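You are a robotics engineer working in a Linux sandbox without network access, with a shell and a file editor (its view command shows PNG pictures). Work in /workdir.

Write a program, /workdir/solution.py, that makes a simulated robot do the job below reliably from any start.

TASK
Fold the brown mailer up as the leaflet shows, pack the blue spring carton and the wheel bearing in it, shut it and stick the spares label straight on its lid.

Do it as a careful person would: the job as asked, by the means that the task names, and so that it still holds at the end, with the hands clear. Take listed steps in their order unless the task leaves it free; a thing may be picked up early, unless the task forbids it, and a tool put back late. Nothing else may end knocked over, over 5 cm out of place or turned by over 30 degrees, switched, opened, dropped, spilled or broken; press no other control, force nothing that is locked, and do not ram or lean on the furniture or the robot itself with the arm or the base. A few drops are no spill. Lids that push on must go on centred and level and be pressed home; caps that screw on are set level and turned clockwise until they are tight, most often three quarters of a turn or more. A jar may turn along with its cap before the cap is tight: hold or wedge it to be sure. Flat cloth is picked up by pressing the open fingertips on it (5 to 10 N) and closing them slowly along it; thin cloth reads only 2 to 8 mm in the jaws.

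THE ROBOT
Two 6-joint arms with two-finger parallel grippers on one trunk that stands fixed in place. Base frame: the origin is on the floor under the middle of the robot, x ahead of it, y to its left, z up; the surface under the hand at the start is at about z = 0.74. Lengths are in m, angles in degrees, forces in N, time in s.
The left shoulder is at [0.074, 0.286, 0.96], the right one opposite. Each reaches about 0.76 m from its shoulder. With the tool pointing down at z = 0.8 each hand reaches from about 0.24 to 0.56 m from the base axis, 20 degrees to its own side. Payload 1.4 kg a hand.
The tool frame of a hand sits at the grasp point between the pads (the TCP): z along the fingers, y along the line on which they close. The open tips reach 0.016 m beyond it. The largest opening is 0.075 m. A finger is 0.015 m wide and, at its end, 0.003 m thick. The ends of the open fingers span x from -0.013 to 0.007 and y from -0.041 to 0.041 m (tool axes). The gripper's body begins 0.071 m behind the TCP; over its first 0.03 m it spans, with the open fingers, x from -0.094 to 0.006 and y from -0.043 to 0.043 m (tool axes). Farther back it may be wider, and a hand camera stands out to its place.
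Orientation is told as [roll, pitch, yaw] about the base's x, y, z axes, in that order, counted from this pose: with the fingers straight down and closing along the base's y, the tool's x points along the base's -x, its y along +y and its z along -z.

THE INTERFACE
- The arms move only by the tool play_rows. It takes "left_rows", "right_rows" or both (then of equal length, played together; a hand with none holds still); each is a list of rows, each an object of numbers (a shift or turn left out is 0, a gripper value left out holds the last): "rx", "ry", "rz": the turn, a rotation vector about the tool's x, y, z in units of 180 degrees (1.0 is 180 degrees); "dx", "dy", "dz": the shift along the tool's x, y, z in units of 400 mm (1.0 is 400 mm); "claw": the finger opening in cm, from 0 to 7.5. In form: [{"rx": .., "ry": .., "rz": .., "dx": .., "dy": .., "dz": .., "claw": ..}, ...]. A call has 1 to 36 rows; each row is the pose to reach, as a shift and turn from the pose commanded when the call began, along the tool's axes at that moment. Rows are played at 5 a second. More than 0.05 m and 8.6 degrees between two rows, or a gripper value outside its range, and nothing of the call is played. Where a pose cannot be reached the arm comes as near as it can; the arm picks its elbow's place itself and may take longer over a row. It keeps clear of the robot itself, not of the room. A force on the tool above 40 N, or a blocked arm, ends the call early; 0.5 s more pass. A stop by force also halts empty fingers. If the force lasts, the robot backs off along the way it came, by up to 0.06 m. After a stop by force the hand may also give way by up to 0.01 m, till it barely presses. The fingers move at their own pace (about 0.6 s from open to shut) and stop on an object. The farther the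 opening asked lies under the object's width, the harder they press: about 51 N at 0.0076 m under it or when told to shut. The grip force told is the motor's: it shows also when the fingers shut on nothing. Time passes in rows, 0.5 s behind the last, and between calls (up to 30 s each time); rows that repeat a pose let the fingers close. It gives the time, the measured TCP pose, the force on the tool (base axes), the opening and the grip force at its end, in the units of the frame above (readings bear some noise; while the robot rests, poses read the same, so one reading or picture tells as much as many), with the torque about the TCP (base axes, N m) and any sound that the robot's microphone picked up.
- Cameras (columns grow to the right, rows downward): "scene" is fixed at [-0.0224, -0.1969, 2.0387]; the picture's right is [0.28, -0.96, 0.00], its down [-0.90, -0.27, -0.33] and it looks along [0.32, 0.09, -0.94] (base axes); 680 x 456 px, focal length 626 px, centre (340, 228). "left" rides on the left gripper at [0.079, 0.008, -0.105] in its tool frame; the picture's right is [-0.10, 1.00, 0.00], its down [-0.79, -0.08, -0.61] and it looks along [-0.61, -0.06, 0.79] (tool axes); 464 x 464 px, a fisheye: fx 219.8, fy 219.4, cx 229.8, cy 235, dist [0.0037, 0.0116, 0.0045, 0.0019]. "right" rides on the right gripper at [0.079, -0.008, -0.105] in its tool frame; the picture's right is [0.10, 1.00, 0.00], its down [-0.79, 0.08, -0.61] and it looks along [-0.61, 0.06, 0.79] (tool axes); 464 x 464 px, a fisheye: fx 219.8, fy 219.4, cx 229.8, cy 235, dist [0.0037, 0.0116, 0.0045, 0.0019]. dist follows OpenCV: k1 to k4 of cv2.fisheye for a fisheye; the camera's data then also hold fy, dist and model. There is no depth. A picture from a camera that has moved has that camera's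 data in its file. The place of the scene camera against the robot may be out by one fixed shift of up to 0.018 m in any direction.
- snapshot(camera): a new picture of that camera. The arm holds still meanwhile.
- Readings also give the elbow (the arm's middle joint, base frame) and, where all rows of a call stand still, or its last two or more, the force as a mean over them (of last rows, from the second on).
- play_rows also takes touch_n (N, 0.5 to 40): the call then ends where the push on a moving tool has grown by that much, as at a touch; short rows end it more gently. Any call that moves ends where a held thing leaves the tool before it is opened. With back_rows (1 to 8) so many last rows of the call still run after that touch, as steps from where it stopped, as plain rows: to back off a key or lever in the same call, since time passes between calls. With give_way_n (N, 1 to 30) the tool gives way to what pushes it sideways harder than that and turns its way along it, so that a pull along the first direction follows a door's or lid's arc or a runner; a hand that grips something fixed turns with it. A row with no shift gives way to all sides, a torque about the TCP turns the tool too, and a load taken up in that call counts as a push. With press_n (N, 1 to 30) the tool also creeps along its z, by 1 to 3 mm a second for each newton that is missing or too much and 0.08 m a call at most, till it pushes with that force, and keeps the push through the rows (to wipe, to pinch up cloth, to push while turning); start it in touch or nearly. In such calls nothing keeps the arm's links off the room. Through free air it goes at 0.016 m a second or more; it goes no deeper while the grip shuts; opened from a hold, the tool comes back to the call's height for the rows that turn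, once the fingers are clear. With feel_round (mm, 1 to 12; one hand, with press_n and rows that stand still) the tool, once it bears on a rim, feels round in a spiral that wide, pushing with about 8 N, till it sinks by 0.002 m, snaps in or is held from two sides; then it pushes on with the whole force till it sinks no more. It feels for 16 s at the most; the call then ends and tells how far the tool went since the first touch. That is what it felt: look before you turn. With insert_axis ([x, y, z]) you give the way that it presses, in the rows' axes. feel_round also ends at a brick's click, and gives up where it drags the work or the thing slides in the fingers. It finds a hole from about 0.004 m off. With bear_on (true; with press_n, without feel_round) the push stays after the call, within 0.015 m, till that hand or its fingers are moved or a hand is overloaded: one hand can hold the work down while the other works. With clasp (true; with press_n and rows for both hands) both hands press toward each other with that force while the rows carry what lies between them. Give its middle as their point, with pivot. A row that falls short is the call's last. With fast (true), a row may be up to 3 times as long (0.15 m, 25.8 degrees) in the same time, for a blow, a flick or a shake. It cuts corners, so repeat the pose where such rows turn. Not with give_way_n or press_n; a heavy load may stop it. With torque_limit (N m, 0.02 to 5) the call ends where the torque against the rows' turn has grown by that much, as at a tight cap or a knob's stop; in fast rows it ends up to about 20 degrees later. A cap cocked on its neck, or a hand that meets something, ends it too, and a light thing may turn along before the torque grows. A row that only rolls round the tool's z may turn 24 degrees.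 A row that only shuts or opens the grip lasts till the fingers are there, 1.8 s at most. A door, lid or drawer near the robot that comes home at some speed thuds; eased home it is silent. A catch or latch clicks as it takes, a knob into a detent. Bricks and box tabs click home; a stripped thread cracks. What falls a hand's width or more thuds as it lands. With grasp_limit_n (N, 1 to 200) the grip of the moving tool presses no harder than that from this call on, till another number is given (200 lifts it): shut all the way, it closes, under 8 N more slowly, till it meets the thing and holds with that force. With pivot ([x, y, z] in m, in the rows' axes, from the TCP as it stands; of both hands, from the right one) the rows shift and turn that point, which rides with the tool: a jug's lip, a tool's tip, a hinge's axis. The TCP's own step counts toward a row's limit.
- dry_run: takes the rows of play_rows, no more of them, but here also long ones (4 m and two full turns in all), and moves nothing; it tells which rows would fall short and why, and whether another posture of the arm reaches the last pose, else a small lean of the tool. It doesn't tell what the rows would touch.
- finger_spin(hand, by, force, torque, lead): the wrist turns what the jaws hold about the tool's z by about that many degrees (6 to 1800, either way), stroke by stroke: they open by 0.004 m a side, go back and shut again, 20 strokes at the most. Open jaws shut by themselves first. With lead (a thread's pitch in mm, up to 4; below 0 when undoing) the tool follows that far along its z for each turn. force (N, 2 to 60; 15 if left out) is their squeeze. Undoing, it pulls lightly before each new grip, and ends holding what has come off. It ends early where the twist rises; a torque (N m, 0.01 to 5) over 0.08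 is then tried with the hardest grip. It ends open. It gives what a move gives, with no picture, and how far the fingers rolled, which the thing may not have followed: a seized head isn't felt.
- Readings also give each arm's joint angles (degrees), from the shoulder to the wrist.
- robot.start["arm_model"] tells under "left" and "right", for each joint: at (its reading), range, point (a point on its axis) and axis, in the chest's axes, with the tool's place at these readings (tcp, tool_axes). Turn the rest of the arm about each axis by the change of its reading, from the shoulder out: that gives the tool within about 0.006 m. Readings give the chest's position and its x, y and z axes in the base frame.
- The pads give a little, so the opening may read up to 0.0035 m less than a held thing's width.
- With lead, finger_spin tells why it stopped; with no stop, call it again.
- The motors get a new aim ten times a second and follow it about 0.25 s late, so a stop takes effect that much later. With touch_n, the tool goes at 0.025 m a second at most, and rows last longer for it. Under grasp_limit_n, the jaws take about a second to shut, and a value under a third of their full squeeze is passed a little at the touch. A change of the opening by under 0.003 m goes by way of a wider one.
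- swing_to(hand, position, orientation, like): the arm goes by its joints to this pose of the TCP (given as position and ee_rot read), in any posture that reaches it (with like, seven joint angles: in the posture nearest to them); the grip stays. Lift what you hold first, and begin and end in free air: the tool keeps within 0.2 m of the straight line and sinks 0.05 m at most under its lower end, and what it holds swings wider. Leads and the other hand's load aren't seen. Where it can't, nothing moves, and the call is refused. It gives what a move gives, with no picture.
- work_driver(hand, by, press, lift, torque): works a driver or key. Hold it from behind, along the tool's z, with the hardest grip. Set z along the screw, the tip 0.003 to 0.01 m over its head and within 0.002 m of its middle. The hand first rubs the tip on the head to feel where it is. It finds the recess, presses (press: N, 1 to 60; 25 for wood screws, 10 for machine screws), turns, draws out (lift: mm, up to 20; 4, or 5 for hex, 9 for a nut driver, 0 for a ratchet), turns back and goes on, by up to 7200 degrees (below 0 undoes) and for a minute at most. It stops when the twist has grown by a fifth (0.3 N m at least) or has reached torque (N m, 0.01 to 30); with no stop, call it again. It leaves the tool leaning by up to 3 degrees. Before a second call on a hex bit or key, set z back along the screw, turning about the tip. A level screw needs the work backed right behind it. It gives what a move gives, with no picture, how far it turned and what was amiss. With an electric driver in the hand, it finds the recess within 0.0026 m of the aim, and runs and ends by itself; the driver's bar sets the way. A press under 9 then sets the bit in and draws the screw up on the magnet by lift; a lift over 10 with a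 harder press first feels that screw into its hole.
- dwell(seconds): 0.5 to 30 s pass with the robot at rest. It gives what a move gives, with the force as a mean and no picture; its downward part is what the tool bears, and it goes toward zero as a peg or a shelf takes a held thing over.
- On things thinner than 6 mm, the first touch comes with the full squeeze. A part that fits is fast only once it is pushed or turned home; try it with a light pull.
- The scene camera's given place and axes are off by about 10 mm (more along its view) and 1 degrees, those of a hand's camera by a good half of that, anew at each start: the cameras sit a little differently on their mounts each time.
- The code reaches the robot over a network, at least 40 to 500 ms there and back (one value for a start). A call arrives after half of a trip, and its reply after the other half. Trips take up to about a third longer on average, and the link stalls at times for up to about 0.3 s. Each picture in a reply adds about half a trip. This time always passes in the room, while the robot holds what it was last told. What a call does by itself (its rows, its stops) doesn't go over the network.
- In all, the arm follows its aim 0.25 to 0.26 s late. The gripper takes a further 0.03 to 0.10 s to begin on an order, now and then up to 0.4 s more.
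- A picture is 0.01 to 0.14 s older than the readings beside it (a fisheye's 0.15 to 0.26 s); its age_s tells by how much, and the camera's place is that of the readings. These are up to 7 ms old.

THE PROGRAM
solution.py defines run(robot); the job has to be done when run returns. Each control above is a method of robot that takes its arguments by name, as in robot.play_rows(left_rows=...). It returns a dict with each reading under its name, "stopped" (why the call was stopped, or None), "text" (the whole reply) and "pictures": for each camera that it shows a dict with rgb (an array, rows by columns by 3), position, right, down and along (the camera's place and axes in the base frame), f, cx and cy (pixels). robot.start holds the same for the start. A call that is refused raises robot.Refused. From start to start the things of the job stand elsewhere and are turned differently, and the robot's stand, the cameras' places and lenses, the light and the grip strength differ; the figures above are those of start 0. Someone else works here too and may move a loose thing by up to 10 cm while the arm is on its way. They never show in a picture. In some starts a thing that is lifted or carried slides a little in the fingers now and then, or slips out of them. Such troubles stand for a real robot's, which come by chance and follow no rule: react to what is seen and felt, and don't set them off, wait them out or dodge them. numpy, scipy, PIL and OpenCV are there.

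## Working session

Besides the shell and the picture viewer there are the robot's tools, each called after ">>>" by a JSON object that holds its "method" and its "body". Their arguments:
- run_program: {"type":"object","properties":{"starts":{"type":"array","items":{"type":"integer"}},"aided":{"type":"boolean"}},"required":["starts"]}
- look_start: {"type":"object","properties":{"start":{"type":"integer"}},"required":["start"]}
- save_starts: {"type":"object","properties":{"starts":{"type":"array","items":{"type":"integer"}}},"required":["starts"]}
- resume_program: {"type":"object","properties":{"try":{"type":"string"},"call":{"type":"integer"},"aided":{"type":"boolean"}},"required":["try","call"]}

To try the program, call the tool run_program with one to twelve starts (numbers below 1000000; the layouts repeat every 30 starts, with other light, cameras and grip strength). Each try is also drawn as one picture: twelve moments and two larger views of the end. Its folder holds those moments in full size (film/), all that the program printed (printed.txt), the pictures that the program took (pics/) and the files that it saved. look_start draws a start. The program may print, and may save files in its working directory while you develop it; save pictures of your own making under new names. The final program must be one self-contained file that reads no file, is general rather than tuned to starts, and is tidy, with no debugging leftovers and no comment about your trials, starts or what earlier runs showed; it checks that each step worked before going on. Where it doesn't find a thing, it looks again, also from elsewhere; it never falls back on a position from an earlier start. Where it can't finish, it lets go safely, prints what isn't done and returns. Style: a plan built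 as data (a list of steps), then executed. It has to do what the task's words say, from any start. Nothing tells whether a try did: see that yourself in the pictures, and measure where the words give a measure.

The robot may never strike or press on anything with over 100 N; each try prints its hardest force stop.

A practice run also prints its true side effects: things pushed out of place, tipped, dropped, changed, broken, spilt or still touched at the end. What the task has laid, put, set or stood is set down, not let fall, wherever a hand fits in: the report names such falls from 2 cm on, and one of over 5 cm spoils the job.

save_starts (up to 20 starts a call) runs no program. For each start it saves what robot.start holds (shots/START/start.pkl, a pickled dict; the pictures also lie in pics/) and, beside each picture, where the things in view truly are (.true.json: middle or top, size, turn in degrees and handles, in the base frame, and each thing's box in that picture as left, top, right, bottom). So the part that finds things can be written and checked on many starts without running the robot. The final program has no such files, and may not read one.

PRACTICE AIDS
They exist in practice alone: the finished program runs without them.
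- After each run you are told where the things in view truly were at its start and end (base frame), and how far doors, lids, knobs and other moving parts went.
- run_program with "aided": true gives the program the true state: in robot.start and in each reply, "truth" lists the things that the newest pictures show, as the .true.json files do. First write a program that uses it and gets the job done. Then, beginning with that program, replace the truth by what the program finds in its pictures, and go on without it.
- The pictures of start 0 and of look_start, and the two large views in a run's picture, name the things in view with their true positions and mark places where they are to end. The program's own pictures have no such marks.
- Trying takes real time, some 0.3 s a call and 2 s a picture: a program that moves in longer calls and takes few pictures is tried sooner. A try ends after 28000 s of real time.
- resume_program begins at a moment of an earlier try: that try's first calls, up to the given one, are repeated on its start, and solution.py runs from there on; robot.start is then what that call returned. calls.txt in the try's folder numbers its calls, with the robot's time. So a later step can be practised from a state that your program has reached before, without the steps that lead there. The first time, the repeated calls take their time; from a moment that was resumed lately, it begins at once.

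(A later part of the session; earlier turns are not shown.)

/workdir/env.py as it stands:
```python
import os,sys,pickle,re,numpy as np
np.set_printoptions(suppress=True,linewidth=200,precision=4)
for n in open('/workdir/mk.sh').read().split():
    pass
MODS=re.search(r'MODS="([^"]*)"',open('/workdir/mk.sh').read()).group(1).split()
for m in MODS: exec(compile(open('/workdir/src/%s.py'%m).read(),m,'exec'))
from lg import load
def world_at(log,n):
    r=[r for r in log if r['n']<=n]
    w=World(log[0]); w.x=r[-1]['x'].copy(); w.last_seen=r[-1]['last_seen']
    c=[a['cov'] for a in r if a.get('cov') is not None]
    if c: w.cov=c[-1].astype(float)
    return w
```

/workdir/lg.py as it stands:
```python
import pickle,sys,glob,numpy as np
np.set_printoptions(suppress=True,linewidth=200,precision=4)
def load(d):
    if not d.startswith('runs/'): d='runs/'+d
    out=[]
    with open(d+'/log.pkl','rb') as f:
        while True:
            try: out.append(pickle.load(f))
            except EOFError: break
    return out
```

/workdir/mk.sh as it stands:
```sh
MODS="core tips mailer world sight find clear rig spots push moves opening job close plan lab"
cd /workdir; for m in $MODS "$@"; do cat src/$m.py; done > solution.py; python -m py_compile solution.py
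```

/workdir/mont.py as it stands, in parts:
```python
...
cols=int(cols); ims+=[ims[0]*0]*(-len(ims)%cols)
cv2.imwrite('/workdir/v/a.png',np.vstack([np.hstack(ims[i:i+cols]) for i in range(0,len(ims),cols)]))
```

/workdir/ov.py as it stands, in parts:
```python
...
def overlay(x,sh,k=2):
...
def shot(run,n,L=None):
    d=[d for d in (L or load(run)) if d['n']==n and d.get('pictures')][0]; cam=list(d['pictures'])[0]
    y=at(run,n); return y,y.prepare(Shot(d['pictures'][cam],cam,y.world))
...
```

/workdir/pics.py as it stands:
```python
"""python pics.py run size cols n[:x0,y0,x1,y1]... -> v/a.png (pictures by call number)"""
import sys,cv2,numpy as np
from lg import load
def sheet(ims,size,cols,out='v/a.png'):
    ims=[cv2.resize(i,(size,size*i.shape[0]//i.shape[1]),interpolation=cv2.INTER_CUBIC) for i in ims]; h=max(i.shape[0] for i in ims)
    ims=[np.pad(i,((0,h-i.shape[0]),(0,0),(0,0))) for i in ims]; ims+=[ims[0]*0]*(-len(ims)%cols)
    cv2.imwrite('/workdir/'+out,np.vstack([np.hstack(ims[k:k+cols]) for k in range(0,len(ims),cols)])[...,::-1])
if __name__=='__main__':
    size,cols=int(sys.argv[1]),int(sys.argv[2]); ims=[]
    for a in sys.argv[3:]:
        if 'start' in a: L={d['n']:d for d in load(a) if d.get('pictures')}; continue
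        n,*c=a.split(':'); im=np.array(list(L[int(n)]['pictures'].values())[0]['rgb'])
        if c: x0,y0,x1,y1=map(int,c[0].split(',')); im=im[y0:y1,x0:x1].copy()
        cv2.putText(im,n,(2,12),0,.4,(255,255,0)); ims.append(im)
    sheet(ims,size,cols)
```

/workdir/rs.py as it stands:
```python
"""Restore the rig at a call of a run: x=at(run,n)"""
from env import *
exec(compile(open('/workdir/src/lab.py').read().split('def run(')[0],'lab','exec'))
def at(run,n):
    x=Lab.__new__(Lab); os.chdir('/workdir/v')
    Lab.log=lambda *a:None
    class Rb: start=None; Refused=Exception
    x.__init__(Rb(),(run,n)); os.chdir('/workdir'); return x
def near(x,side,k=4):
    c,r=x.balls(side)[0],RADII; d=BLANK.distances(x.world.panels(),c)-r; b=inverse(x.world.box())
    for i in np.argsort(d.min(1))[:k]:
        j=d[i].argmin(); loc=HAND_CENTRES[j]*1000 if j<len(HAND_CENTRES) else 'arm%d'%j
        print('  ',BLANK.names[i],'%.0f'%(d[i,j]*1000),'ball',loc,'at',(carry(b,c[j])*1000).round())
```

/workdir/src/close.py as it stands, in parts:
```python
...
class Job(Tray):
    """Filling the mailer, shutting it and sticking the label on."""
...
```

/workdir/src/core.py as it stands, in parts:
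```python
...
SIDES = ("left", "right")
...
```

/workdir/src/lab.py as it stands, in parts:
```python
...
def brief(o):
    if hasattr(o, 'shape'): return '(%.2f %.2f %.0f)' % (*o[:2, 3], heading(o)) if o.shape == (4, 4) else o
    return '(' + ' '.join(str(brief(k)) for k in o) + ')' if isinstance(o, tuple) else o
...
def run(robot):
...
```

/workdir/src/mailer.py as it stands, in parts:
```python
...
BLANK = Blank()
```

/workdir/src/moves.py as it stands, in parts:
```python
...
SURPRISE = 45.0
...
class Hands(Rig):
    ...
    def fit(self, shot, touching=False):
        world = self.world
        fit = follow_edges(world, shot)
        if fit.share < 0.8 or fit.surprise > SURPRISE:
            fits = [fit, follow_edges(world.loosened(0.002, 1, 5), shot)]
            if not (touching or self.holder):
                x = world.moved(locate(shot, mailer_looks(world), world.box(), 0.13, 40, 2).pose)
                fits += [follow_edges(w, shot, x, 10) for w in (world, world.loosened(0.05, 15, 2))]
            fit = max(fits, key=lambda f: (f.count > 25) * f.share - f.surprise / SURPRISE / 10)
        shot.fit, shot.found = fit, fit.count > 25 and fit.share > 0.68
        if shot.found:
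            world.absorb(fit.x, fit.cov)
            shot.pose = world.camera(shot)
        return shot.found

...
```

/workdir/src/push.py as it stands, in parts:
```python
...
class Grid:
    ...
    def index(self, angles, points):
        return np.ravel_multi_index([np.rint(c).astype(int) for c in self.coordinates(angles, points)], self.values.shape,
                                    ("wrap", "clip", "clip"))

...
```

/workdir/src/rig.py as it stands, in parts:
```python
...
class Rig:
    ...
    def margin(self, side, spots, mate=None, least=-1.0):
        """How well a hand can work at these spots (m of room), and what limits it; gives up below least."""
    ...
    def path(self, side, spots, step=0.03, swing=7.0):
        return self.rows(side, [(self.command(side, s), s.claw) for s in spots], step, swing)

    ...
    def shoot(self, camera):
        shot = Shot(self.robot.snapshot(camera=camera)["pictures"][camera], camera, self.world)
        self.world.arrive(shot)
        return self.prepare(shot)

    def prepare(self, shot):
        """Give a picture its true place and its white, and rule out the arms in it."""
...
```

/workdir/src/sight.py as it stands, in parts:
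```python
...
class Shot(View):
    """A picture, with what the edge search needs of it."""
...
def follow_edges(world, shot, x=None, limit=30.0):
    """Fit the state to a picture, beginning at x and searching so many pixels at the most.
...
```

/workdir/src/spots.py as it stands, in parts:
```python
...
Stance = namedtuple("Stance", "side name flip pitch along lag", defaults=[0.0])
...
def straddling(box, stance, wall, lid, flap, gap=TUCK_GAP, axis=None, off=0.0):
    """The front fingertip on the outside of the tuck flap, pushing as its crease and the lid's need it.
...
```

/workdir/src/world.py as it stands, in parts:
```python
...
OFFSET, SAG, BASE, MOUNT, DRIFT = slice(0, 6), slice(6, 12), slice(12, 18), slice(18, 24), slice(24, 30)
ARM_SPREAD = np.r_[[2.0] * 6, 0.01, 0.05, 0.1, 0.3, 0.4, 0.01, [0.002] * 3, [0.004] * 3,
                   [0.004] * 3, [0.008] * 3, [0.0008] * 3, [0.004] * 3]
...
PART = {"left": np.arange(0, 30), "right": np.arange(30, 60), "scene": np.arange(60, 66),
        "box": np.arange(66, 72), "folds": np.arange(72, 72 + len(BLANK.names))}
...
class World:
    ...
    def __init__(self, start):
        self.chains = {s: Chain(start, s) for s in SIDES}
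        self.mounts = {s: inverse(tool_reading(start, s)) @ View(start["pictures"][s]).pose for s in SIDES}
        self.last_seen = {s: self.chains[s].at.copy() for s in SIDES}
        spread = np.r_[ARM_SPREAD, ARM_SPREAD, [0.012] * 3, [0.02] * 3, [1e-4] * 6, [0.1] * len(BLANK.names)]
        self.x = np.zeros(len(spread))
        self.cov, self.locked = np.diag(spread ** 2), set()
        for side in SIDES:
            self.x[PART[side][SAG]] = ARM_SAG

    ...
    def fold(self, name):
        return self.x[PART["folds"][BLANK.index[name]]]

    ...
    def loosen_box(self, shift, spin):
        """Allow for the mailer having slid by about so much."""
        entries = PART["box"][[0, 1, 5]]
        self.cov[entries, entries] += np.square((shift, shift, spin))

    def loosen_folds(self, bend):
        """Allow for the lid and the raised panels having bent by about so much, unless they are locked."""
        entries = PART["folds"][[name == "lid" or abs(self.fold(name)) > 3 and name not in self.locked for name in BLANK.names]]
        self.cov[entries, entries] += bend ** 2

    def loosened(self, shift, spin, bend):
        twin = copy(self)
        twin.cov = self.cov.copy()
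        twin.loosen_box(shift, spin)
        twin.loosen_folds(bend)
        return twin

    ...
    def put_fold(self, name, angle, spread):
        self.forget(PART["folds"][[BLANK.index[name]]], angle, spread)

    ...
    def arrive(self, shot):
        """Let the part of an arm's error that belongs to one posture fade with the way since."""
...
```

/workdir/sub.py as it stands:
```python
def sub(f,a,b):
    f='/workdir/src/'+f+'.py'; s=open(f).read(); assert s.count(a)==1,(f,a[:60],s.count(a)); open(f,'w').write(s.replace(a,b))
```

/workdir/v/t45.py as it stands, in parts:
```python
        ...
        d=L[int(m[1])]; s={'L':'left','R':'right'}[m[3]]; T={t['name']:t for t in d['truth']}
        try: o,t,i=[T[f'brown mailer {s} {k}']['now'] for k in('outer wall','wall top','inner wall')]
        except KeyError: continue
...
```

```bash
cd /workdir && python - <<'E'
import lg
for run,a,b in(('052_start8',441,452),('052_start14',413,423),('052_start3',519,530)):
    for d in lg.load(run):
        if a<=d['n']<=b and d['what']=='play_rows':
            T={t['name'][13:]:t.get('now') for t in d['truth']}
            print(run[4:],d['n'],[T.get(k) for k in('back wall','lid','tuck flap','left lid wing','right lid wing','front wall')],d['right_gripper_force'])
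E
```

```text
start8 441 [91.3, 37.4, 84.0, 95.4, 96.4, 84.9] 0.4
start8 443 [91.3, 39.4, 84.2, 95.4, 96.4, 84.9] 1.1
start8 444 [91.3, 48.2, 93.4, 95.4, 96.4, 84.9] 1.1
start8 446 [91.3, 48.2, 109.2, 95.4, 96.4, 84.9] 2.0
start8 447 [91.3, 47.9, 118.5, 95.4, 96.4, 84.9] 1.8
start8 449 [91.3, 45.1, 126.7, 95.4, 96.4, 84.9] 1.1
start8 450 [91.3, 39.7, 131.3, 95.4, 96.4, 84.9] 1.7
start8 451 [91.3, 39.6, 130.1, 95.4, 96.3, 84.9] 1.9
start14 413 [91.3, 39.9, 85.5, 98.4, 96.0, 85.7] 1.2
start14 414 [91.3, 46.6, 92.8, 98.4, 96.0, 85.7] 0.8
start14 416 [91.3, 49.3, 109.8, 98.4, 96.0, 85.7] 1.8
start14 417 [91.3, 50.3, 115.6, 98.4, 95.9, 85.7] 1.4
start14 419 [91.3, 53.3, 116.3, 98.4, 95.9, 85.7] 1.0
start14 420 [91.3, 60.0, 116.3, 98.4, 95.9, 85.7] 1.5
start14 421 [91.3, 62.7, 116.2, 98.4, 95.9, 85.7] 0.8
start14 423 [91.3, 69.5, 67.7, 98.4, 95.9, 85.7] 0.3
start3 519 [91.3, 39.5, 85.9, 94.2, 98.2, 86.2] 1.1
start3 520 [91.3, 46.1, 94.9, 94.2, 98.2, 86.2] 1.9
start3 522 [91.3, 46.9, 114.4, 94.2, 98.2, 86.2] 2.0
start3 523 [91.3, 50.3, 116.3, 94.2, 98.2, 86.2] 1.2
start3 525 [91.3, 56.9, 116.3, 94.2, 98.2, 86.1] 1.4
start3 526 [91.3, 64.4, 116.3, 94.2, 98.2, 86.1] 0.3
start3 527 [91.3, 67.6, 115.8, 94.2, 98.2, 86.1] 0.6
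start3 529 [91.3, 62.9, 100.5, 94.2, 98.2, 86.0] 0.7
start3 530 [91.3, 83.7, 94.3, 94.2, 98.2, 85.8] 0.5
```

```bash
cd /workdir && cat src/world.py | sed -n 1,162p | grep -v '^$' | head -150; cat > v/t46.py <<'E'
import sys; sys.path.insert(0,'/workdir')
from rs import *
for run,ns in (('052_start2',(412,417)),('052_start14',(398,403,412,415,418,422)),('052_start3',(504,509,518,521,524,528)),('052_start6',(467,472,481,484,487,491)),('052_start8',(428,433,442,445,448,452))):
    L={d['n']:d for d in load(run) if d['what']=='snapshot'}
    for n in ns:
        d=L[n]; T={t['name']:t for t in d['truth']}; o=[]
        tr=[T.get('brown mailer '+k,{}).get('now',np.nan) for k in('lid','tuck flap')]
        if np.isnan(tr).any(): continue
        for dl,df in ((0,0),(0,12),(0,-12),(6,0),(-6,0)):
            x=at(run,n-1); x.note=lambda *a:None; w=x.world
            w.put_fold('lid',tr[0]+dl,6); w.put_fold('tuck flap',tr[1]+df,12)
            sh=Shot(d['pictures']['right'],'right',w); w.arrive(sh); x.prepare(sh); Job.fit(x,sh,True)
            o.append('%+3.0f/%+3.0f%s'%(w.fold('lid')-tr[0],w.fold('tuck flap')-tr[1],' ' if sh.found else '!'))
        k=PART['folds'].start+BLANK.index['tuck flap']-1 if 'folds' in PART else 0
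        print(run[4:],n,tr,*o,sh.fit.count,'%.2f'%sh.fit.share)
E
python v/t46.py
```

```text
# --------------------------------------------------- what is known, and how well
STIFFNESS = np.array([80.0, 80.0, 80.0, 10.0, 10.0, 10.0])
OFFSET, SAG, BASE, MOUNT, DRIFT = slice(0, 6), slice(6, 12), slice(12, 18), slice(18, 24), slice(24, 30)
ARM_SPREAD = np.r_[[2.0] * 6, 0.01, 0.05, 0.1, 0.3, 0.4, 0.01, [0.002] * 3, [0.004] * 3,
                   [0.004] * 3, [0.008] * 3, [0.0008] * 3, [0.004] * 3]
ARM_SAG = np.array([0.0, 0.0, 0.0, 0.4, 0.0, 0.0])
PART = {"left": np.arange(0, 30), "right": np.arange(30, 60), "scene": np.arange(60, 66),
        "box": np.arange(66, 72), "folds": np.arange(72, 72 + len(BLANK.names))}
def twist(before, after):
    """The small motion from one frame to another, as shift and turn about the origin."""
    spin = after[:3, :3] @ before[:3, :3].T - np.eye(3)
    w = np.array([spin[2, 1] - spin[1, 2], spin[0, 2] - spin[2, 0], spin[1, 0] - spin[0, 1]]) / 2
    return np.r_[after[:3, 3] - before[:3, 3] - np.cross(w, before[:3, 3]), w]
class World:
    """One Kalman filter over the arms' errors, the cameras' places and the mailer's shape."""
    def __init__(self, start):
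        self.chains = {s: Chain(start, s) for s in SIDES}
        self.mounts = {s: inverse(tool_reading(start, s)) @ View(start["pictures"][s]).pose for s in SIDES}
        self.last_seen = {s: self.chains[s].at.copy() for s in SIDES}
        spread = np.r_[ARM_SPREAD, ARM_SPREAD, [0.012] * 3, [0.02] * 3, [1e-4] * 6, [0.1] * len(BLANK.names)]
        self.x = np.zeros(len(spread))
        self.cov, self.locked = np.diag(spread ** 2), set()
        for side in SIDES:
            self.x[PART[side][SAG]] = ARM_SAG
    def box(self, x=None):
        v = (self.x if x is None else x)[PART["box"]]
        return frame(turn(UP, v[5]) @ turn((0, 1, 0), v[4]) @ turn((1, 0, 0), v[3]), v[:3] + TABLE * UP)
    def panels(self, x=None):
        return BLANK.frames(self.box(x), (self.x if x is None else x)[PART["folds"]])
    def supposing(self, box, folds):
        angles = [folds.get(name, angle) for name, angle in zip(BLANK.names, self.x[PART["folds"]])]
        return BLANK.frames(self.box() if box is None else box, angles)
    def fold(self, name):
        return self.x[PART["folds"][BLANK.index[name]]]
    def forget(self, entries, values, spreads):
        self.x[entries] = values
        self.cov[entries, :] = self.cov[:, entries] = 0.0
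        self.cov[entries, entries] = np.square(spreads)
    def put_box(self, x, y, yaw, shift=0.005, spin=2.0):
        self.forget(PART["box"], (x, y, 0, 0, 0, yaw), (shift, shift, 0.0007, 0.3, 0.3, spin))
    def loosen_box(self, shift, spin):
        """Allow for the mailer having slid by about so much."""
        entries = PART["box"][[0, 1, 5]]
        self.cov[entries, entries] += np.square((shift, shift, spin))
    def loosen_folds(self, bend):
        """Allow for the lid and the raised panels having bent by about so much, unless they are locked."""
        entries = PART["folds"][[name == "lid" or abs(self.fold(name)) > 3 and name not in self.locked for name in BLANK.names]]
        self.cov[entries, entries] += bend ** 2
    def loosened(self, shift, spin, bend):
        twin = copy(self)
        twin.cov = self.cov.copy()
        twin.loosen_box(shift, spin)
        twin.loosen_folds(bend)
        return twin
    def moved(self, box):
        """The state with the mailer at another place."""
        x = self.x.copy()
        x[PART["box"][[0, 1, 5]]] += (*(box - self.box())[:2, 3], wrap(heading(box) - heading(self.box())))
        return x
    def put_fold(self, name, angle, spread):
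        self.forget(PART["folds"][[BLANK.index[name]]], angle, spread)
    def joint_error(self, side, q, v):
        return v[OFFSET] + v[SAG] * self.chains[side].weight_torque(q)
    def nearness(self, side, q):
        return 0.9 * np.exp(-np.square(q - self.last_seen[side]).sum() / (2 * 25.0 ** 2))
    def true_tool(self, side, q, x=None, fresh=False):
        """Where the tool truly is at these joint readings."""
        v = (self.x if x is None else x)[PART[side]]
        drift = v[DRIFT] * (1.0 if fresh else self.nearness(side, q))
        return nudge(v[BASE]) @ self.chains[side].forward(q + self.joint_error(side, q, v)) @ nudge(drift)
    def readings_for(self, side, goal):
        """Joint readings at which the tool truly is at the goal."""
        chain, v = self.chains[side], self.x[PART[side]]
        goal = inverse(nudge(v[BASE])) @ goal
        q = chain.solve(goal) - v[OFFSET]
        exact = chain.solve(goal @ inverse(nudge(v[DRIFT] * self.nearness(side, q))))
        return exact - self.joint_error(side, exact - self.joint_error(side, q, v), v)
    def mount(self, side, x):
        v = x[PART[side]][MOUNT]
        return frame(None, v[:3]) @ self.mounts[side] @ nudge(np.r_[0, 0, 0, v[3:]])
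    def camera(self, shot, x=None):
        x = self.x if x is None else x
        if shot.camera == "scene":
            return shot.given @ nudge(x[PART["scene"]])
        return self.true_tool(shot.camera, shot.joints, x, True) @ self.mount(shot.camera, x)
    def arrive(self, shot):
        """Let the part of an arm's error that belongs to one posture fade with the way since."""
        if shot.camera in SIDES:
            keep, entries = self.nearness(shot.camera, shot.joints), PART[shot.camera][DRIFT]
            self.x[entries] *= keep
            self.cov[entries, :] *= keep
            self.cov[:, entries] *= keep
            self.cov[entries, entries] += (1 - keep ** 2) * ARM_SPREAD[DRIFT] ** 2
            self.last_seen[shot.camera] = shot.joints
    def twists(self, shot, x):
        """For each panel, how it moves against the camera with each entry of the state."""
        out = np.zeros((len(BLANK.names), 6, len(x)))
        camera, box, panels = self.camera(shot, x), self.box(x), self.panels(x)
        for k in np.r_[PART[shot.camera], PART["box"]]:
            y = x.copy()
            y[k] += 1e-5
            moved = twist(box, self.box(y)) if k in PART["box"] else -twist(camera, self.camera(shot, y))
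            out[:, :, k] = moved / 1e-5
        for k in range(1, len(panels)):
            axis = panels[k][:3, :3] @ BLANK.axes[k] * np.radians(1)
            out[BLANK.moved_by[:, k], :, PART["folds"][k]] = np.r_[
                np.cross(carry(panels[k], BLANK.pivots[k]), axis), axis]
        return out
    def posterior(self, jac, weights):
        return np.linalg.solve(np.eye(len(self.x)) + self.cov @ (jac.T * weights) @ jac, self.cov)
    def absorb(self, x, cov):
        self.x, self.cov = x, (cov + cov.T) / 2
    def see_fingertips(self, shot):
        """Fix a hand camera's place on its mount from the open fingertips in its picture."""
        side = shot.camera
        found, quality, corners = find_tips(shot, self.mount(side, self.x), side)
        if quality < 0.1:
            return False
        def expected(x):
            return shot.pixels(carry(inverse(self.mount(side, x)), corners)).ravel()
        x = self.x.copy()
        for _ in range(3):
            jac = np.zeros((4, len(x)))
            for k in PART[side][MOUNT]:
                jac[:, k] = (expected(x + 1e-5 * np.eye(len(x))[k]) - expected(x)) / 1e-5
            weights = np.full(4, 0.3 ** -2)
            cov = self.posterior(jac, weights)
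            x = self.x + cov @ (jac.T * weights) @ (found.ravel() - expected(x) + jac @ (x - self.x))
        self.absorb(x, cov)
        return TrueTraceback (most recent call last):
  File "/workdir/v/t46.py", line 14, in <module>
    k=PART['folds'].start+BLANK.index['tuck flap']-1 if 'folds' in PART else 0
      ^^^^^^^^^^^^^^^^^^^
AttributeError: 'numpy.ndarray' object has no attribute 'start'. Did you mean: 'sort'?
```

```bash
cd /workdir && sed -i '/k=PART/d' v/t46.py && python v/t46.py
```

```text
start2 412 [1.5, 50.3]  +9/-18   +8/-17   +8/-21   +9/-16   +9/-19  63 0.79
start2 417 [14.1, 81.4]  +2/ -0   +2/ -0   +2/ -1   +2/ -0   +1/ -1  69 0.93
start14 398 [0.6, 48.0]  +2/ -2   +2/ -1   +2/ -3   +3/ -4   +3/ -2  83 0.99
start14 403 [21.3, 79.3]  -1/ -1   -1/ -0   -1/ -1   -1/ -1   -1/ -0  77 0.97
start14 412 [34.5, 86.0]  +1/ -1   +0/ -1   +1/ -1   +1/ -1   +0/ -1  59 0.98
start14 415 [46.6, 92.8]  +1/ -2   +1/ -2   +1/ -2   +1/ -2   +1/ -2  60 0.98
start14 418 [50.3, 115.6]  +0/ -7   +0/ -8   +0/ -9   +0/+18   +1/-12  36 0.88
start14 422 [62.7, 116.2]  +1/ -3   +1/ -1   +2/ -8   +1/ -1   +1/ -2  35 0.97
start3 504 [-1.0, 48.9]  +1/ -1   +2/ -1   +2/ -3   +3/ -3   +5/ -1  64 0.81
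start3 509 [23.6, 75.4]  -1/ +1   -1/ +1   -1/ +1   -1/ +1   -1/ +1  91 0.99
start3 518 [38.6, 81.0]  -0/ -0   -0/ -0   -0/ -0   -0/ -0   -0/ +0  73 0.99
start3 521 [46.1, 94.9]  +0/ -0   +0/ -0   +0/ -0   +1/ -0   +0/ -0  68 0.96
start3 524 [50.3, 116.3]  +0/ -1   -0/+24   -0/ -9   +0/ -1   +0/ -2  71 0.99
start3 528 [67.6, 115.8]  +1/ -2   +0/ -2   +1/ -3   +1/ -2   +0/ -2  68 0.99
start6 467 [0.7, 50.7]  -0/ -2   -1/ -2   -0/ -3   +4/ -5   +3/ -3  64 0.98
start6 472 [21.7, 83.0]  -1/ -0   -1/ -0   -1/ -0   +0/ +0   -1/ -0  92 0.99
start6 481 [35.1, 85.7]  +1/ -0   +1/ -0   +1/ -0   +1/ -0   +0/ -0  65 0.98
start6 484 [47.2, 96.3]  +1/ -1   +1/ -1   +1/ -1   +1/ -1   +1/ -1  69 0.97
start6 487 [51.5, 112.0]  +1/ -3   +1/+10   +0/-12!  +1/ +3   +0/ +2  85 0.99
start6 491 [64.4, 116.2]  +2/ -1   +2/ -0   +2/ -2   +2/ -1   +1/ -1  66 0.99
start8 428 [0.1, 50.5]  -1/ +2   -1/ +2   -1/ +1   -0/ -0   -2/ +2  93 0.99
start8 433 [23.2, 82.8]  -0/ +1   -0/ +1   -0/ +1   +0/ +1   -0/ +1  101 0.99
start8 442 [37.4, 84.0]  -0/ +0   -0/ +1   -0/ +0   -0/ +0   -0/ +1  80 0.98
start8 445 [48.2, 93.4]  +0/ -0   +0/ +2   +0/ -0   +0/ -0   +0/ -0  81 0.96
start8 448 [47.9, 118.5]  +0/ -0   +0/ -0   +0/ -1   +0/ -0   -0/ -1  96 0.99
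start8 452 [39.6, 130.1]  -0/ -0   -0/ -0   +0/ -3   +0/ -0   -0/ -1  93 0.99
```

```bash
cd /workdir && cat > v/t47.py <<'E'
import sys; sys.path.insert(0,'/workdir')
from ov import *
run,n='052_start2',412
d=[d for d in load(run) if d['n']==n][0]
ims=[]
x=at(run,n-1); x.note=lambda *a:None; w=x.world
print([round(w.fold(k),1) for k in('back wall','lid','tuck flap','left lid wing','right lid wing')],[ (t['name'][13:],t.get('now')) for t in d['truth'] if 'wing' in t['name'] or 'back w' in t['name']])
w.put_fold('lid',1.5,6); w.put_fold('tuck flap',50.3,12)
sh=Shot(d['pictures']['right'],'right',w); w.arrive(sh); x.prepare(sh); print(sh.white)
ims.append(overlay(x,sh,3)[0:800,650:1392]); Job.fit(x,sh,True); ims.append(overlay(x,sh,3)[0:800,650:1392])
cv2.imwrite('/workdir/v/a.png',np.hstack(ims)[...,::-1])
E
python v/t47.py
```

```text
[np.float64(85.5), np.float64(3.0), np.float64(43.7), np.float64(91.4), np.float64(93.8)] [('right lid wing', 95.2), ('left lid wing', 91.4), ('back wall', 86.0)]
[164.8514 161.2298 136.2706]
```

View /workdir/v/a.png

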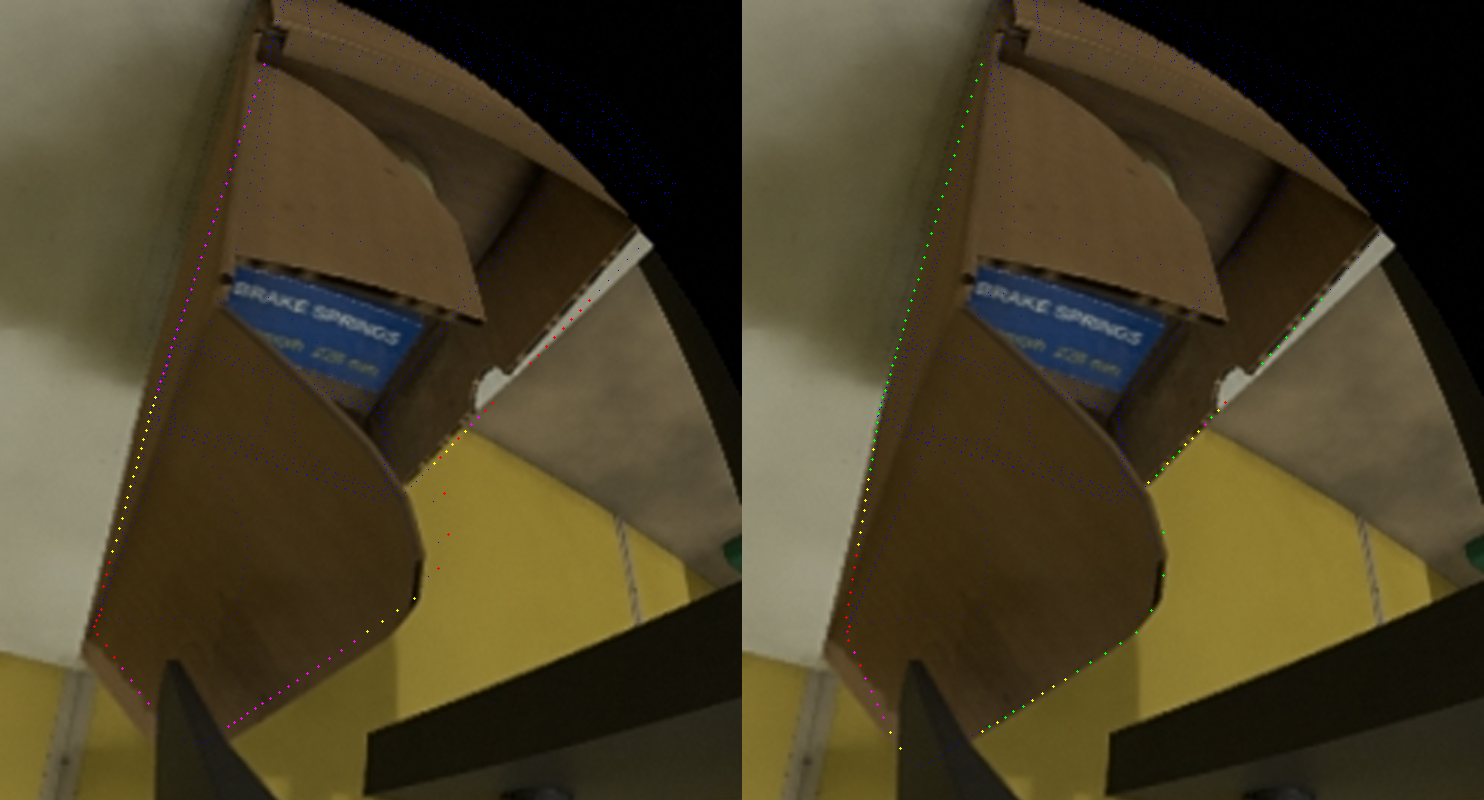

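```bash
cd /workdir && cat >> v/t47.py <<'E'
for name,(c,r) in dict(corner=(650+100,640),lidback=(650+130,520),lidback2=(650+170,350),flapout=(650+120,690),flapin=(650+300,650),shadow=(650+160,250),shadow2=(650+60,300),table=(650+60,500),yellow=(650+40,720),yellowsh=(650+340,720),wing=(650+350,220)).items():
    p=(r//3,c//3); print(name,sh.smooth[p].round(),'red %.2f pale %.0f card %.1f'%(sh.redness[p],sh.paleness[p],sh.card[p]))
E
python v/t47.py; cat v/t43.py v/t44.py
```

```text
[np.float64(85.5), np.float64(3.0), np.float64(43.7), np.float64(91.4), np.float64(93.8)] [('right lid wing', 95.2), ('left lid wing', 91.4), ('back wall', 86.0)]
[164.8514 161.2298 136.2706]
corner [63. 47. 17.] red 0.26 pale -25 card -0.7
lidback [56. 42. 16.] red 0.26 pale -22 card -0.6
lidback2 [66. 49. 22.] red 0.25 pale -20 card 0.6
flapout [91. 72. 42.] red 0.21 pale -7 card 1.0
flapin [59. 45. 22.] red 0.24 pale -14 card 1.0
shadow [69. 65. 41.] red 0.04 pale 34 card -1.0
shadow2 [95. 88. 58.] red 0.04 pale 46 card -1.0
table [147. 144. 119.] red 0.00 pale 118 card -1.0
yellow [122. 107.  43.] red 0.11 pale 7 card -0.8
yellowsh [99. 85. 32.] red 0.12 pale -0 card -1.0
wing [90. 69. 42.] red 0.23 pale -12 card 1.0
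"""python v/t43.py tag shift : fits over the set, from priors shifted by so many mm"""
import sys; sys.path.insert(0,'/workdir')
from rs import *
if len(sys.argv)>3: exec(open(sys.argv[3]).read())
D=pickle.load(open('v/set.pkl','rb')); shift=float(sys.argv[2])/1000; rng=np.random.default_rng(1); X={}; res=[]
for d in D:
    if d['run'] not in X: X[d['run']]=at(d['run'],20)
    x=X[d['run']]; w=x.world; w.x,w.cov,w.last_seen=d['x'].copy(),d['cov'].copy(),dict(d['last']); x.holder=True
    if shift:
        w.loosen_box(shift,shift*300); a=rng.uniform(0,7); w.x[PART['box'][[0,1,5]]]+=(shift*np.cos(a),shift*np.sin(a),rng.normal()*shift*200)
    sh=Shot(d['pic'],d['cam'],w); sh.pose=w.camera(sh); sh.hidden=d['hidden'].astype('f4'); sh.white=d['white']; sh.card=sh.evidence('card')
    if hasattr(sh,'balance'): sh.balance(d['white'])
    Job.fit(x,sh); v=w.x[PART['box']]; t=d['box']
    rel=inverse(w.box())@w.camera(sh)
    res.append(dict(run=d['run'],n=d['n'],cam=d['cam'],count=sh.fit.count,share=sh.fit.share,found=sh.found,e=np.array([(v[0]-t[0])*1000,(v[1]-t[1])*1000,wrap(v[5]-t[2])]),rel=rel,
        fe=max([abs(w.fold(m)-a) for m,a in d['ang'].items() if 'top' not in m and 'inner' not in m]+[0])))
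pickle.dump(res,open('v/res_%s_%s.pkl'%tuple(sys.argv[1:3]),'wb'))
import sys,pickle,numpy as np
np.set_printoptions(suppress=True,linewidth=200,precision=2)
for tag in sys.argv[1:]:
    if tag=='-v': continue
    A,B=(pickle.load(open('/workdir/v/res_%s_%d.pkl'%(tag,s),'rb')) for s in (0,7))
    for cams in (('scene',),('left','right')):
        I=[i for i,a in enumerate(A) if a['cam'] in cams and a['count']>25]
        d=np.array([np.linalg.norm((A[i]['rel']-B[i]['rel'])[:3,:3]@np.linalg.inv(A[i]['rel'])[:3,3]+(A[i]['rel']-B[i]['rel'])[:3,3])*1000 for i in I])
        # drift of the error against the run's running median
        dev=[]
        for i in I:
            J=[j for j in range(max(0,i-8),min(len(A),i+9)) if A[j]['run']==A[i]['run']]; dev.append(np.linalg.norm((A[i]['e']-np.median([A[j]['e'] for j in J],0))[:2]))
        dev=np.array(dev); sh=np.array([A[i]['share'] for i in I]); fe=np.array([A[i]['fe'] for i in I])
        print(tag,cams[0],len(I),'count %.0f share p5/50 %.2f %.2f'%(np.mean([A[i]['count'] for i in I]),*np.percentile(sh,(5,50))),'| shifted: p50/90 %.1f %.1f >3: %d'%(*np.percentile(d,(50,90)),(d>3).sum()),
              '| dev p50/90 %.1f %.1f >5: %d'%(*np.percentile(dev,(50,90)),(dev>5).sum()),'| fold p50/90 %.1f %.1f >8: %d'%(*np.percentile(fe,(50,90)),(fe>8).sum()))
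        if '-v' in sys.argv: print('   ',[(A[i]['run'][:3]+A[i]['run'][9:],A[i]['n'],round(k)) for i,k in zip(I,d) if k>4.5]); print('   dev',[(A[i]['run'][:3]+A[i]['run'][9:],A[i]['n'],round(k)) for i,k in zip(I,dev) if k>5])
```

```bash
cd /workdir && cat > v/t48.py <<'E'
import sys; sys.path.insert(0,'/workdir')
from ov import *
run,n='052_start2',412
d=[d for d in load(run) if d['n']==n][0]
for box,arm,bend in ((0,0,0),(.002,0,5),(.005,0,0),(0,.01,0),(0,.02,0),(.01,.02,3)):
    x=at(run,n-1); x.note=lambda *a:None; w=x.world
    sh=Shot(d['pictures']['right'],'right',w); w.arrive(sh); x.prepare(sh)
    w=w.loosened(box,box*300,bend); e=PART['right'][DRIFT]; w.cov[e,e]+=np.square([arm/5]*3+[arm]*3)
    f=follow_edges(w,sh); c=f.x-w.x; w.x=f.x
    print(box,arm,bend,f.count,'%.2f %.0f'%(f.share,f.surprise),[round(w.fold(k),1) for k in('back wall','lid','tuck flap')],(c[PART['box']]*(1e3,1e3,1e3,1,1,1)).round(1),(c[e]*(1e3,1e3,1e3,57,57,57)).round(1))
x=at(run,n-1); print(np.sqrt(np.diag(x.world.cov))[PART['folds']].round(1),np.sqrt(np.diag(x.world.cov))[PART['box']])
E
python v/t48.py; grep -n '^40[0-9] \|^39[5-9] ' runs/052_start2/notes.txt | cut -c1-140
```

```text
0 0 0 60 0.79 11 [np.float64(83.0), np.float64(7.6), np.float64(37.2)] [ 0.6  0.5  0.2  0.  -0.   0.1] [ 0.8  0.7  0.6 -0.2 -0.   0.1]
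0.002 0 5 65 0.79 6 [np.float64(82.3), np.float64(9.8), np.float64(34.3)] [ 1.5  1.8  0.1  0.  -0.   0.2] [ 0.5  0.3  0.3 -0.   0.   0. ]
0.005 0 0 63 0.82 7 [np.float64(83.3), np.float64(6.9), np.float64(41.8)] [ 2.9  3.4  0.2  0.  -0.   0.2] [ 0.7  0.2  0.7 -0.1 -0.   0.1]
0 0.01 0 76 0.89 8 [np.float64(84.3), np.float64(5.1), np.float64(40.9)] [0.2 0.2 0.1 0.  0.  0.1] [ 2.8  2.9  2.5 -0.4  0.2  0.4]
0 0.02 0 77 0.92 4 [np.float64(85.6), np.float64(3.0), np.float64(43.5)] [0.  0.1 0.  0.  0.  0. ] [ 3.3  5.1  4.4 -0.4  0.5  0.6]
0.01 0.02 3 83 0.94 5 [np.float64(86.3), np.float64(2.2), np.float64(48.2)] [5.9 1.1 0.  0.  0.  0.5] [ 4.4  2.1  5.5 -0.1  0.6  0.1]
[0.1 0.3 1.9 2.8 5.3 0.3 0.3 0.2 0.3 0.3 1.3 0.3 0.3 0.2 0.3 0.3 1.8] [0.002  0.0024 0.0004 0.1644 0.125  0.5296]
429:395 look s 94 0.97 0 dbox -15 -4 -0.3
430:395 chose wing_way (-20 0.3 68 -95 120 180) 19 tuck flap
431:397 look r 56 0.98 1 [1 0 0] dbox -15 -4 -0.1
432:398 sweep R[121 73 122]g0/45F[0 2 -1]
433:399 sweep R[66 28 124]g0/45F[3 -1 -1] l=3 tf=49 rlw=120
434:400 sweep R[52 53 123]g0/44F[2 -4 0] l=1 tf=51 rlw=166 box 441 39 -85
435:401 trace R[52 53 124]g0/44F[2 -3 0]
436:402 trace R[51 54 123]g0/44F[3 -3 0]
437:403 trace R[47 52 124]g0/45F[2 -2 0] rlw=164
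438:404 sweep R[101 25 129]g0/45F[0 -1 0] rlw=95
439:405 sweep R[116 10 170]g0/44F[-1 2 -1]
440:406 look r 104 0.98 4 [2 -7 1] dbox -14 -4 -0.1 rlw-6
441:406 ## t893 shut the lid
442:407 hold_do L[-51 38 192]g2/58F[1 0 0]
443:408 let_go L[-51 -3 229]g56/0F[0 1 0]
```

```bash
cd /workdir && cat > v/t49.py <<'E'
import sys; sys.path.insert(0,'/workdir')
from rs import *
for run,n in (('052_start2',410),('052_start14',396),('052_start8',426)):
    x=at(run,n); x.note=lambda *a:None; box=x.world.box(); print(run,brief(box))
    for side,pitch,along in (('right',-38,0),('right',-25,0),('right',-50,0),('right',-15,0),('right',-38,30),('left',38,0),('left',25,0)):
        st=Stance(side,'back wall',-1,pitch,along); o=[]
        for lid,flap,axis in ((0,54,50),(9,90,60),(9,90,70),(12,95,80),(30,95,85),(45,112,110),(72,112,125),(72,112,137),(72,112,145)):
            s=straddling(box,st,90,lid,flap,45,axis); m=x.margin(side,[s]); o.append('%d:%.0f %s'%(axis,m[0]*1000,m[1][:1]+m[1][-1:]))
        print(' ',side,pitch,along,*o,sep=' | ')
E
python v/t49.py
```

```text
052_start2 (0.43 0.04 -85)
  | right | -38 | 0 | 50:-47 j4 | 60:-24 j4 | 70:-9 j4 | 80:-3 fh | 85:41 ld | 110:39 rg | 125:18 fl | 137:16 fl | 145:15 fl
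  | right | -25 | 0 | 50:-57 j4 | 60:-36 j4 | 70:-21 j4 | 80:-7 fh | 85:11 fh | 110:36 ld | 125:19 fl | 137:17 fl | 145:15 fl
  | right | -50 | 0 | 50:-33 j4 | 60:-9 j4 | 70:-7 fh | 80:28 fh | 85:29 rg | 110:24 rg | 125:18 fl | 137:16 fl | 145:15 fl
  | right | -15 | 0 | 50:-63 j4 | 60:-44 j4 | 70:-29 j4 | 80:-15 j4 | 85:-7 fh | 110:47 rg | 125:19 fl | 137:17 fl | 145:15 fl
  | right | -38 | 30 | 50:-41 j4 | 60:-18 j4 | 70:-7 fh | 80:-7 fh | 85:12 ld | 110:11 ld | 125:13 rg | 137:11 ld | 145:10 ld
  | left | 38 | 0 | 50:-52 j4 | 60:12 j6 | 70:9 j6 | 80:7 j6 | 85:2 j6 | 110:2 j6 | 125:5 j6 | 137:11 fl | 145:10 fl
  | left | 25 | 0 | 50:-62 j4 | 60:-16 j4 | 70:9 j6 | 80:6 j6 | 85:0 j6 | 110:-4 j6 | 125:-3 j6 | 137:3 j6 | 145:10 j6
052_start14 (0.42 0.03 -90)
  | right | -38 | 0 | 50:-45 j4 | 60:-23 j4 | 70:-8 j4 | 80:13 fh | 85:41 ld | 110:37 rg | 125:19 fl | 137:17 fl | 145:16 fl
  | right | -25 | 0 | 50:-58 j4 | 60:-38 j4 | 70:-23 j4 | 80:-9 j4 | 85:21 fh | 110:36 ld | 125:19 fl | 137:17 fl | 145:16 fl
  | right | -50 | 0 | 50:-26 j4 | 60:-7 fh | 70:14 fh | 80:34 rg | 85:29 rg | 110:24 rg | 125:19 fl | 137:17 fl | 145:15 fl
  | right | -15 | 0 | 50:-66 j4 | 60:-47 j4 | 70:-33 j4 | 80:-19 j4 | 85:-9 j4 | 110:47 ss | 125:19 fl | 137:17 fl | 145:16 fl
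  | right | -38 | 30 | 50:-38 j4 | 60:-16 j4 | 70:-7 fh | 80:-0 fh | 85:12 ld | 110:11 ld | 125:13 rg | 137:11 ld | 145:10 ld
  | left | 38 | 0 | 50:-59 j4 | 60:1 j4 | 70:15 lg | 80:17 lg | 85:14 ld | 110:13 ld | 125:12 ld | 137:12 fl | 145:10 fl
  | left | 25 | 0 | 50:-67 j4 | 60:-47 j4 | 70:4 j4 | 80:16 j6 | 85:11 j6 | 110:8 j6 | 125:8 j6 | 137:13 j6 | 145:13 fl
052_start8 (0.43 0.03 -87)
  | right | -38 | 0 | 50:-49 j4 | 60:-27 j4 | 70:-11 j4 | 80:9 fh | 85:41 ld | 110:36 rg | 125:19 fl | 137:17 fl | 145:16 fl
  | right | -25 | 0 | 50:-59 j4 | 60:-39 j4 | 70:-24 j4 | 80:-9 j4 | 85:24 fh | 110:36 ld | 125:19 fl | 137:17 fl | 145:16 fl
  | right | -50 | 0 | 50:-35 j4 | 60:-12 j4 | 70:5 fh | 80:33 rg | 85:29 rg | 110:24 rg | 125:19 fl | 137:17 fl | 145:15 fl
  | right | -15 | 0 | 50:-66 j4 | 60:-46 j4 | 70:-32 j4 | 80:-18 j4 | 85:-2 fh | 110:47 ss | 125:19 fl | 137:17 fl | 145:16 fl
  | right | -38 | 30 | 50:-43 j4 | 60:-21 j4 | 70:-7 fh | 80:-1 fh | 85:12 ld | 110:11 ld | 125:13 rg | 137:11 ld | 145:10 ld
  | left | 38 | 0 | 50:-51 j4 | 60:15 ld | 70:15 lg | 80:15 j6 | 85:11 j6 | 110:12 j6 | 125:12 ld | 137:12 fl | 145:10 fl
  | left | 25 | 0 | 50:-61 j4 | 60:-32 j4 | 70:13 j4 | 80:14 j6 | 85:9 j6 | 110:6 j6 | 125:7 j6 | 137:14 j6 | 145:13 fl
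```

```bash
cd /workdir && cp -r src old/src_2000 && for s in 2 3 6 8 14; do echo $s $(awk '/shut the lid/{f=1} f&&/let_go/{print $1; exit}' runs/052_start$s/notes.txt); done; grep -n "def find_mailer" -A22 src/opening.py; grep -n "def recover" -A28 src/opening.py; grep -n "def review" -A25 src/opening.py; grep -n "def cos_sin\|def steps" -A4 src/core.py
```

```text
2 408
3 500
6 463
8 424
14 394
62:    def find_mailer(self, *cameras):
63-        """Look with one camera after another till one shows the mailer, and search for it unless a hand has it."""
64-        if not any(self.look(camera).found for camera in (*cameras, "scene")) and not self.holder:
65-            self.search_mailer()
66-
67-    def survey(self):
68-        """Fit the arms and the cameras to each other by views of the blank, then find everything else."""
69-        shots = []
70-        for side in SIDES:
71-            self.world.see_fingertips(Shot(self.robot.start["pictures"][side], side, self.world))
72-            self.park(side)
73-        self.search_mailer()
74-        for side in SIDES:
75-            x, y, _ = carry(self.world.box(), BALANCE)
76-            for ahead, *rest in ((0, 0.94, -25, -8), (0.02, 0.89, 20, -20, -20)):
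77-                self.go(side, lookout(side, np.clip(x + ahead, 0.34, 0.45), np.clip(0.125 - SIGN[side] * y, 0, 0.3), *rest), 3)
78-                shots.append(self.look(side))
79-            self.park(side)
80-        shots = [self.look("scene"), self.shoot("left"), self.shoot("right"), *shots]
81-        for shot in shots:
82-            shot.pose = self.world.camera(shot)
83-            shot.balance(self.whites[shot.camera])
84-        for name in REGIONS:
110:    def recover(self, panels):
111-        self.clear_hands()
112-        if self.has_station():
113-            self.review(panels)
114-
115-    def review(self, panels):
116-        """See again where everything is, and how the panels stand that were being worked on."""
117-        self.world.loosen_box(0.005, 2)
118-        self.world.loosen_folds(4)
119-        shot = self.inspect("scene", *panels)
120-        if not shot.found:
121-            self.search_mailer()
122-            shot = self.inspect("scene", *panels)
123-        for name in REGIONS:
124-            if name in self.things:
125-                self.see(name, shot)
126-            elif name not in self.finished:
127-                self.search(name, [shot])
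128-
129-    def map_table(self, shots):
130-        """Find the table's near left corner, which the room's wall stands beside."""
131-        def edge(ticks, along, outward, contrast):
132-            points = spatial(np.add.outer(ticks, along * 1j) * outward)
133-            rises = np.hstack([shot.rise(points, 0.012 * spatial(np.complex128(outward), 0)) for shot in shots])
134-            return next((tick for tick, row in zip(ticks, rises) if (row < -contrast).sum() > 10 + (row >= -contrast).sum()), ticks[-1]) + 0.012
135-
136-        near = -edge(np.arange(-0.4, -0.15, 0.003), np.arange(-0.5, 0.55, 0.01), -1, 0.1)
137-        left = edge(np.arange(0.5, 0.8, 0.003), -np.arange(near, 0.8, 0.01), 1j, 0.3)
138-        self.things["wall"] = Block("wall", placed(near, left, 0))
115:    def review(self, panels):
116-        """See again where everything is, and how the panels stand that were being worked on."""
117-        self.world.loosen_box(0.005, 2)
118-        self.world.loosen_folds(4)
119-        shot = self.inspect("scene", *panels)
120-        if not shot.found:
121-            self.search_mailer()
122-            shot = self.inspect("scene", *panels)
123-        for name in REGIONS:
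124-            if name in self.things:
125-                self.see(name, shot)
126-            elif name not in self.finished:
127-                self.search(name, [shot])
128-
129-    def map_table(self, shots):
130-        """Find the table's near left corner, which the room's wall stands beside."""
131-        def edge(ticks, along, outward, contrast):
132-            points = spatial(np.add.outer(ticks, along * 1j) * outward)
133-            rises = np.hstack([shot.rise(points, 0.012 * spatial(np.complex128(outward), 0)) for shot in shots])
134-            return next((tick for tick, row in zip(ticks, rises) if (row < -contrast).sum() > 10 + (row >= -contrast).sum()), ticks[-1]) + 0.012
135-
136-        near = -edge(np.arange(-0.4, -0.15, 0.003), np.arange(-0.5, 0.55, 0.01), -1, 0.1)
137-        left = edge(np.arange(0.5, 0.8, 0.003), -np.arange(near, 0.8, 0.01), 1j, 0.3)
138-        self.things["wall"] = Block("wall", placed(near, left, 0))
139-
140-    def station_margin(self, box, least):
71:def cos_sin(degrees):
72-    return np.cos(np.radians(degrees)), np.sin(np.radians(degrees))
73-
74-
75:def steps(first, last, most):
76-    return np.linspace(first, last, int(np.ceil(abs(last - first) / most)) + 1)
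77-
78-
79-def rotvec(rotation):
```

```bash
cd /workdir && (python v/t43.py base 0 & python v/t43.py base 7; wait) && python - <<'E'
from sub import sub
sub('world','''    def loosened(self, shift, spin, bend):
        twin = copy(self)
        twin.cov = self.cov.copy()
        twin.loosen_box(shift, spin)
        twin.loosen_folds(bend)
        return twin
''','''    def loosened(self, shift, spin, bend, side=None):
        """A twin that is less sure of the mailer, and of one arm's place in its present posture."""
        twin = copy(self)
        twin.cov = self.cov.copy()
        twin.loosen_box(shift, spin)
        twin.loosen_folds(bend)
        if side in SIDES:
            twin.cov[PART[side][DRIFT], PART[side][DRIFT]] += np.square(4 * ARM_SPREAD[DRIFT])
        return twin
''')
sub('moves','''        if fit.share < 0.8 or fit.surprise > SURPRISE:
            fits = [fit, follow_edges(world.loosened(0.002, 1, 5), shot)]
            if not (touching or self.holder):
''','''        if fit.share < 0.93 or fit.surprise > SURPRISE:
            fits = [fit, follow_edges(world.loosened(0.002, 1, 5), shot), follow_edges(world.loosened(0.003, 1, 2, shot.camera), shot)]
            if (fit.share < 0.8 or fit.surprise > SURPRISE) and not (touching or self.holder):
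''')
E
sh mk.sh; head -5 env.py; (python v/t43.py arm 0 & python v/t43.py arm 7; wait); python v/t44.py base arm; python v/t46.py | cut -c1-110 | head -9
```

```text
import os,sys,pickle,re,numpy as np
np.set_printoptions(suppress=True,linewidth=200,precision=4)
for n in open('/workdir/mk.sh').read().split():
    pass
MODS=re.search(r'MODS="([^"]*)"',open('/workdir/mk.sh').read()).group(1).split()
Still running in the background as job /tmp/bash_jobs.1000/0d1812bd6079 (pid 10563).
```

```bash
cat /tmp/bash_jobs.1000/0d1812bd6079/stdout | tail -14; cat /tmp/bash_jobs.1000/0d1812bd6079/stderr | tail -3
```

```text
base scene 131 count 170 share p5/50 0.94 0.99 | shifted: p50/90 0.1 0.9 >3: 0 | dev p50/90 0.6 1.7 >5: 0 | fold p50/90 2.2 11.0 >8: 20
base left 488 count 127 share p5/50 0.86 0.97 | shifted: p50/90 0.3 1.4 >3: 19 | dev p50/90 1.1 2.7 >5: 12 | fold p50/90 1.1 7.4 >8: 32
arm scene 131 count 170 share p5/50 0.95 0.99 | shifted: p50/90 0.1 0.8 >3: 0 | dev p50/90 0.6 1.7 >5: 0 | fold p50/90 2.2 10.8 >8: 19
arm left 488 count 128 share p5/50 0.89 0.97 | shifted: p50/90 0.2 1.2 >3: 13 | dev p50/90 1.1 2.8 >5: 14 | fold p50/90 1.1 7.4 >8: 32
start2 412 [1.5, 50.3]  +1/ -5   +1/ -1   +2/ -7   +1/ -1   -2/ -0  65 0.93
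start2 417 [14.1, 81.4]  +2/ -1   +2/ -0   +2/ -1   +2/ -0   +1/ -1  69 0.93
start14 398 [0.6, 48.0]  +2/ -2   +2/ -1   +2/ -3   +3/ -4   +3/ -2  83 0.99
start14 403 [21.3, 79.3]  -1/ -1   -1/ -0   -1/ -1   -1/ -1   -1/ -0  77 0.97
start14 412 [34.5, 86.0]  +1/ -1   +0/ -1   +1/ -1   +1/ -1   +0/ -1  59 0.98
start14 415 [46.6, 92.8]  +1/ -2   +1/ -2   +1/ -2   +1/ -2   +1/ -2  60 0.98
start14 418 [50.3, 115.6]  +1/ -2   -0/+35   +0/ -8   +0/+18   +1/ -6  49 0.89
start14 422 [62.7, 116.2]  +1/ -3   +1/ -1   +2/ -8   +1/ -1   +1/ -2  35 0.97
start3 504 [-1.0, 48.9]  +1/ -1   +2/ -1   +2/ -3   +3/ -3   +2/ -2  85 0.99
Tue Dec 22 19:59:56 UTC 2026
```

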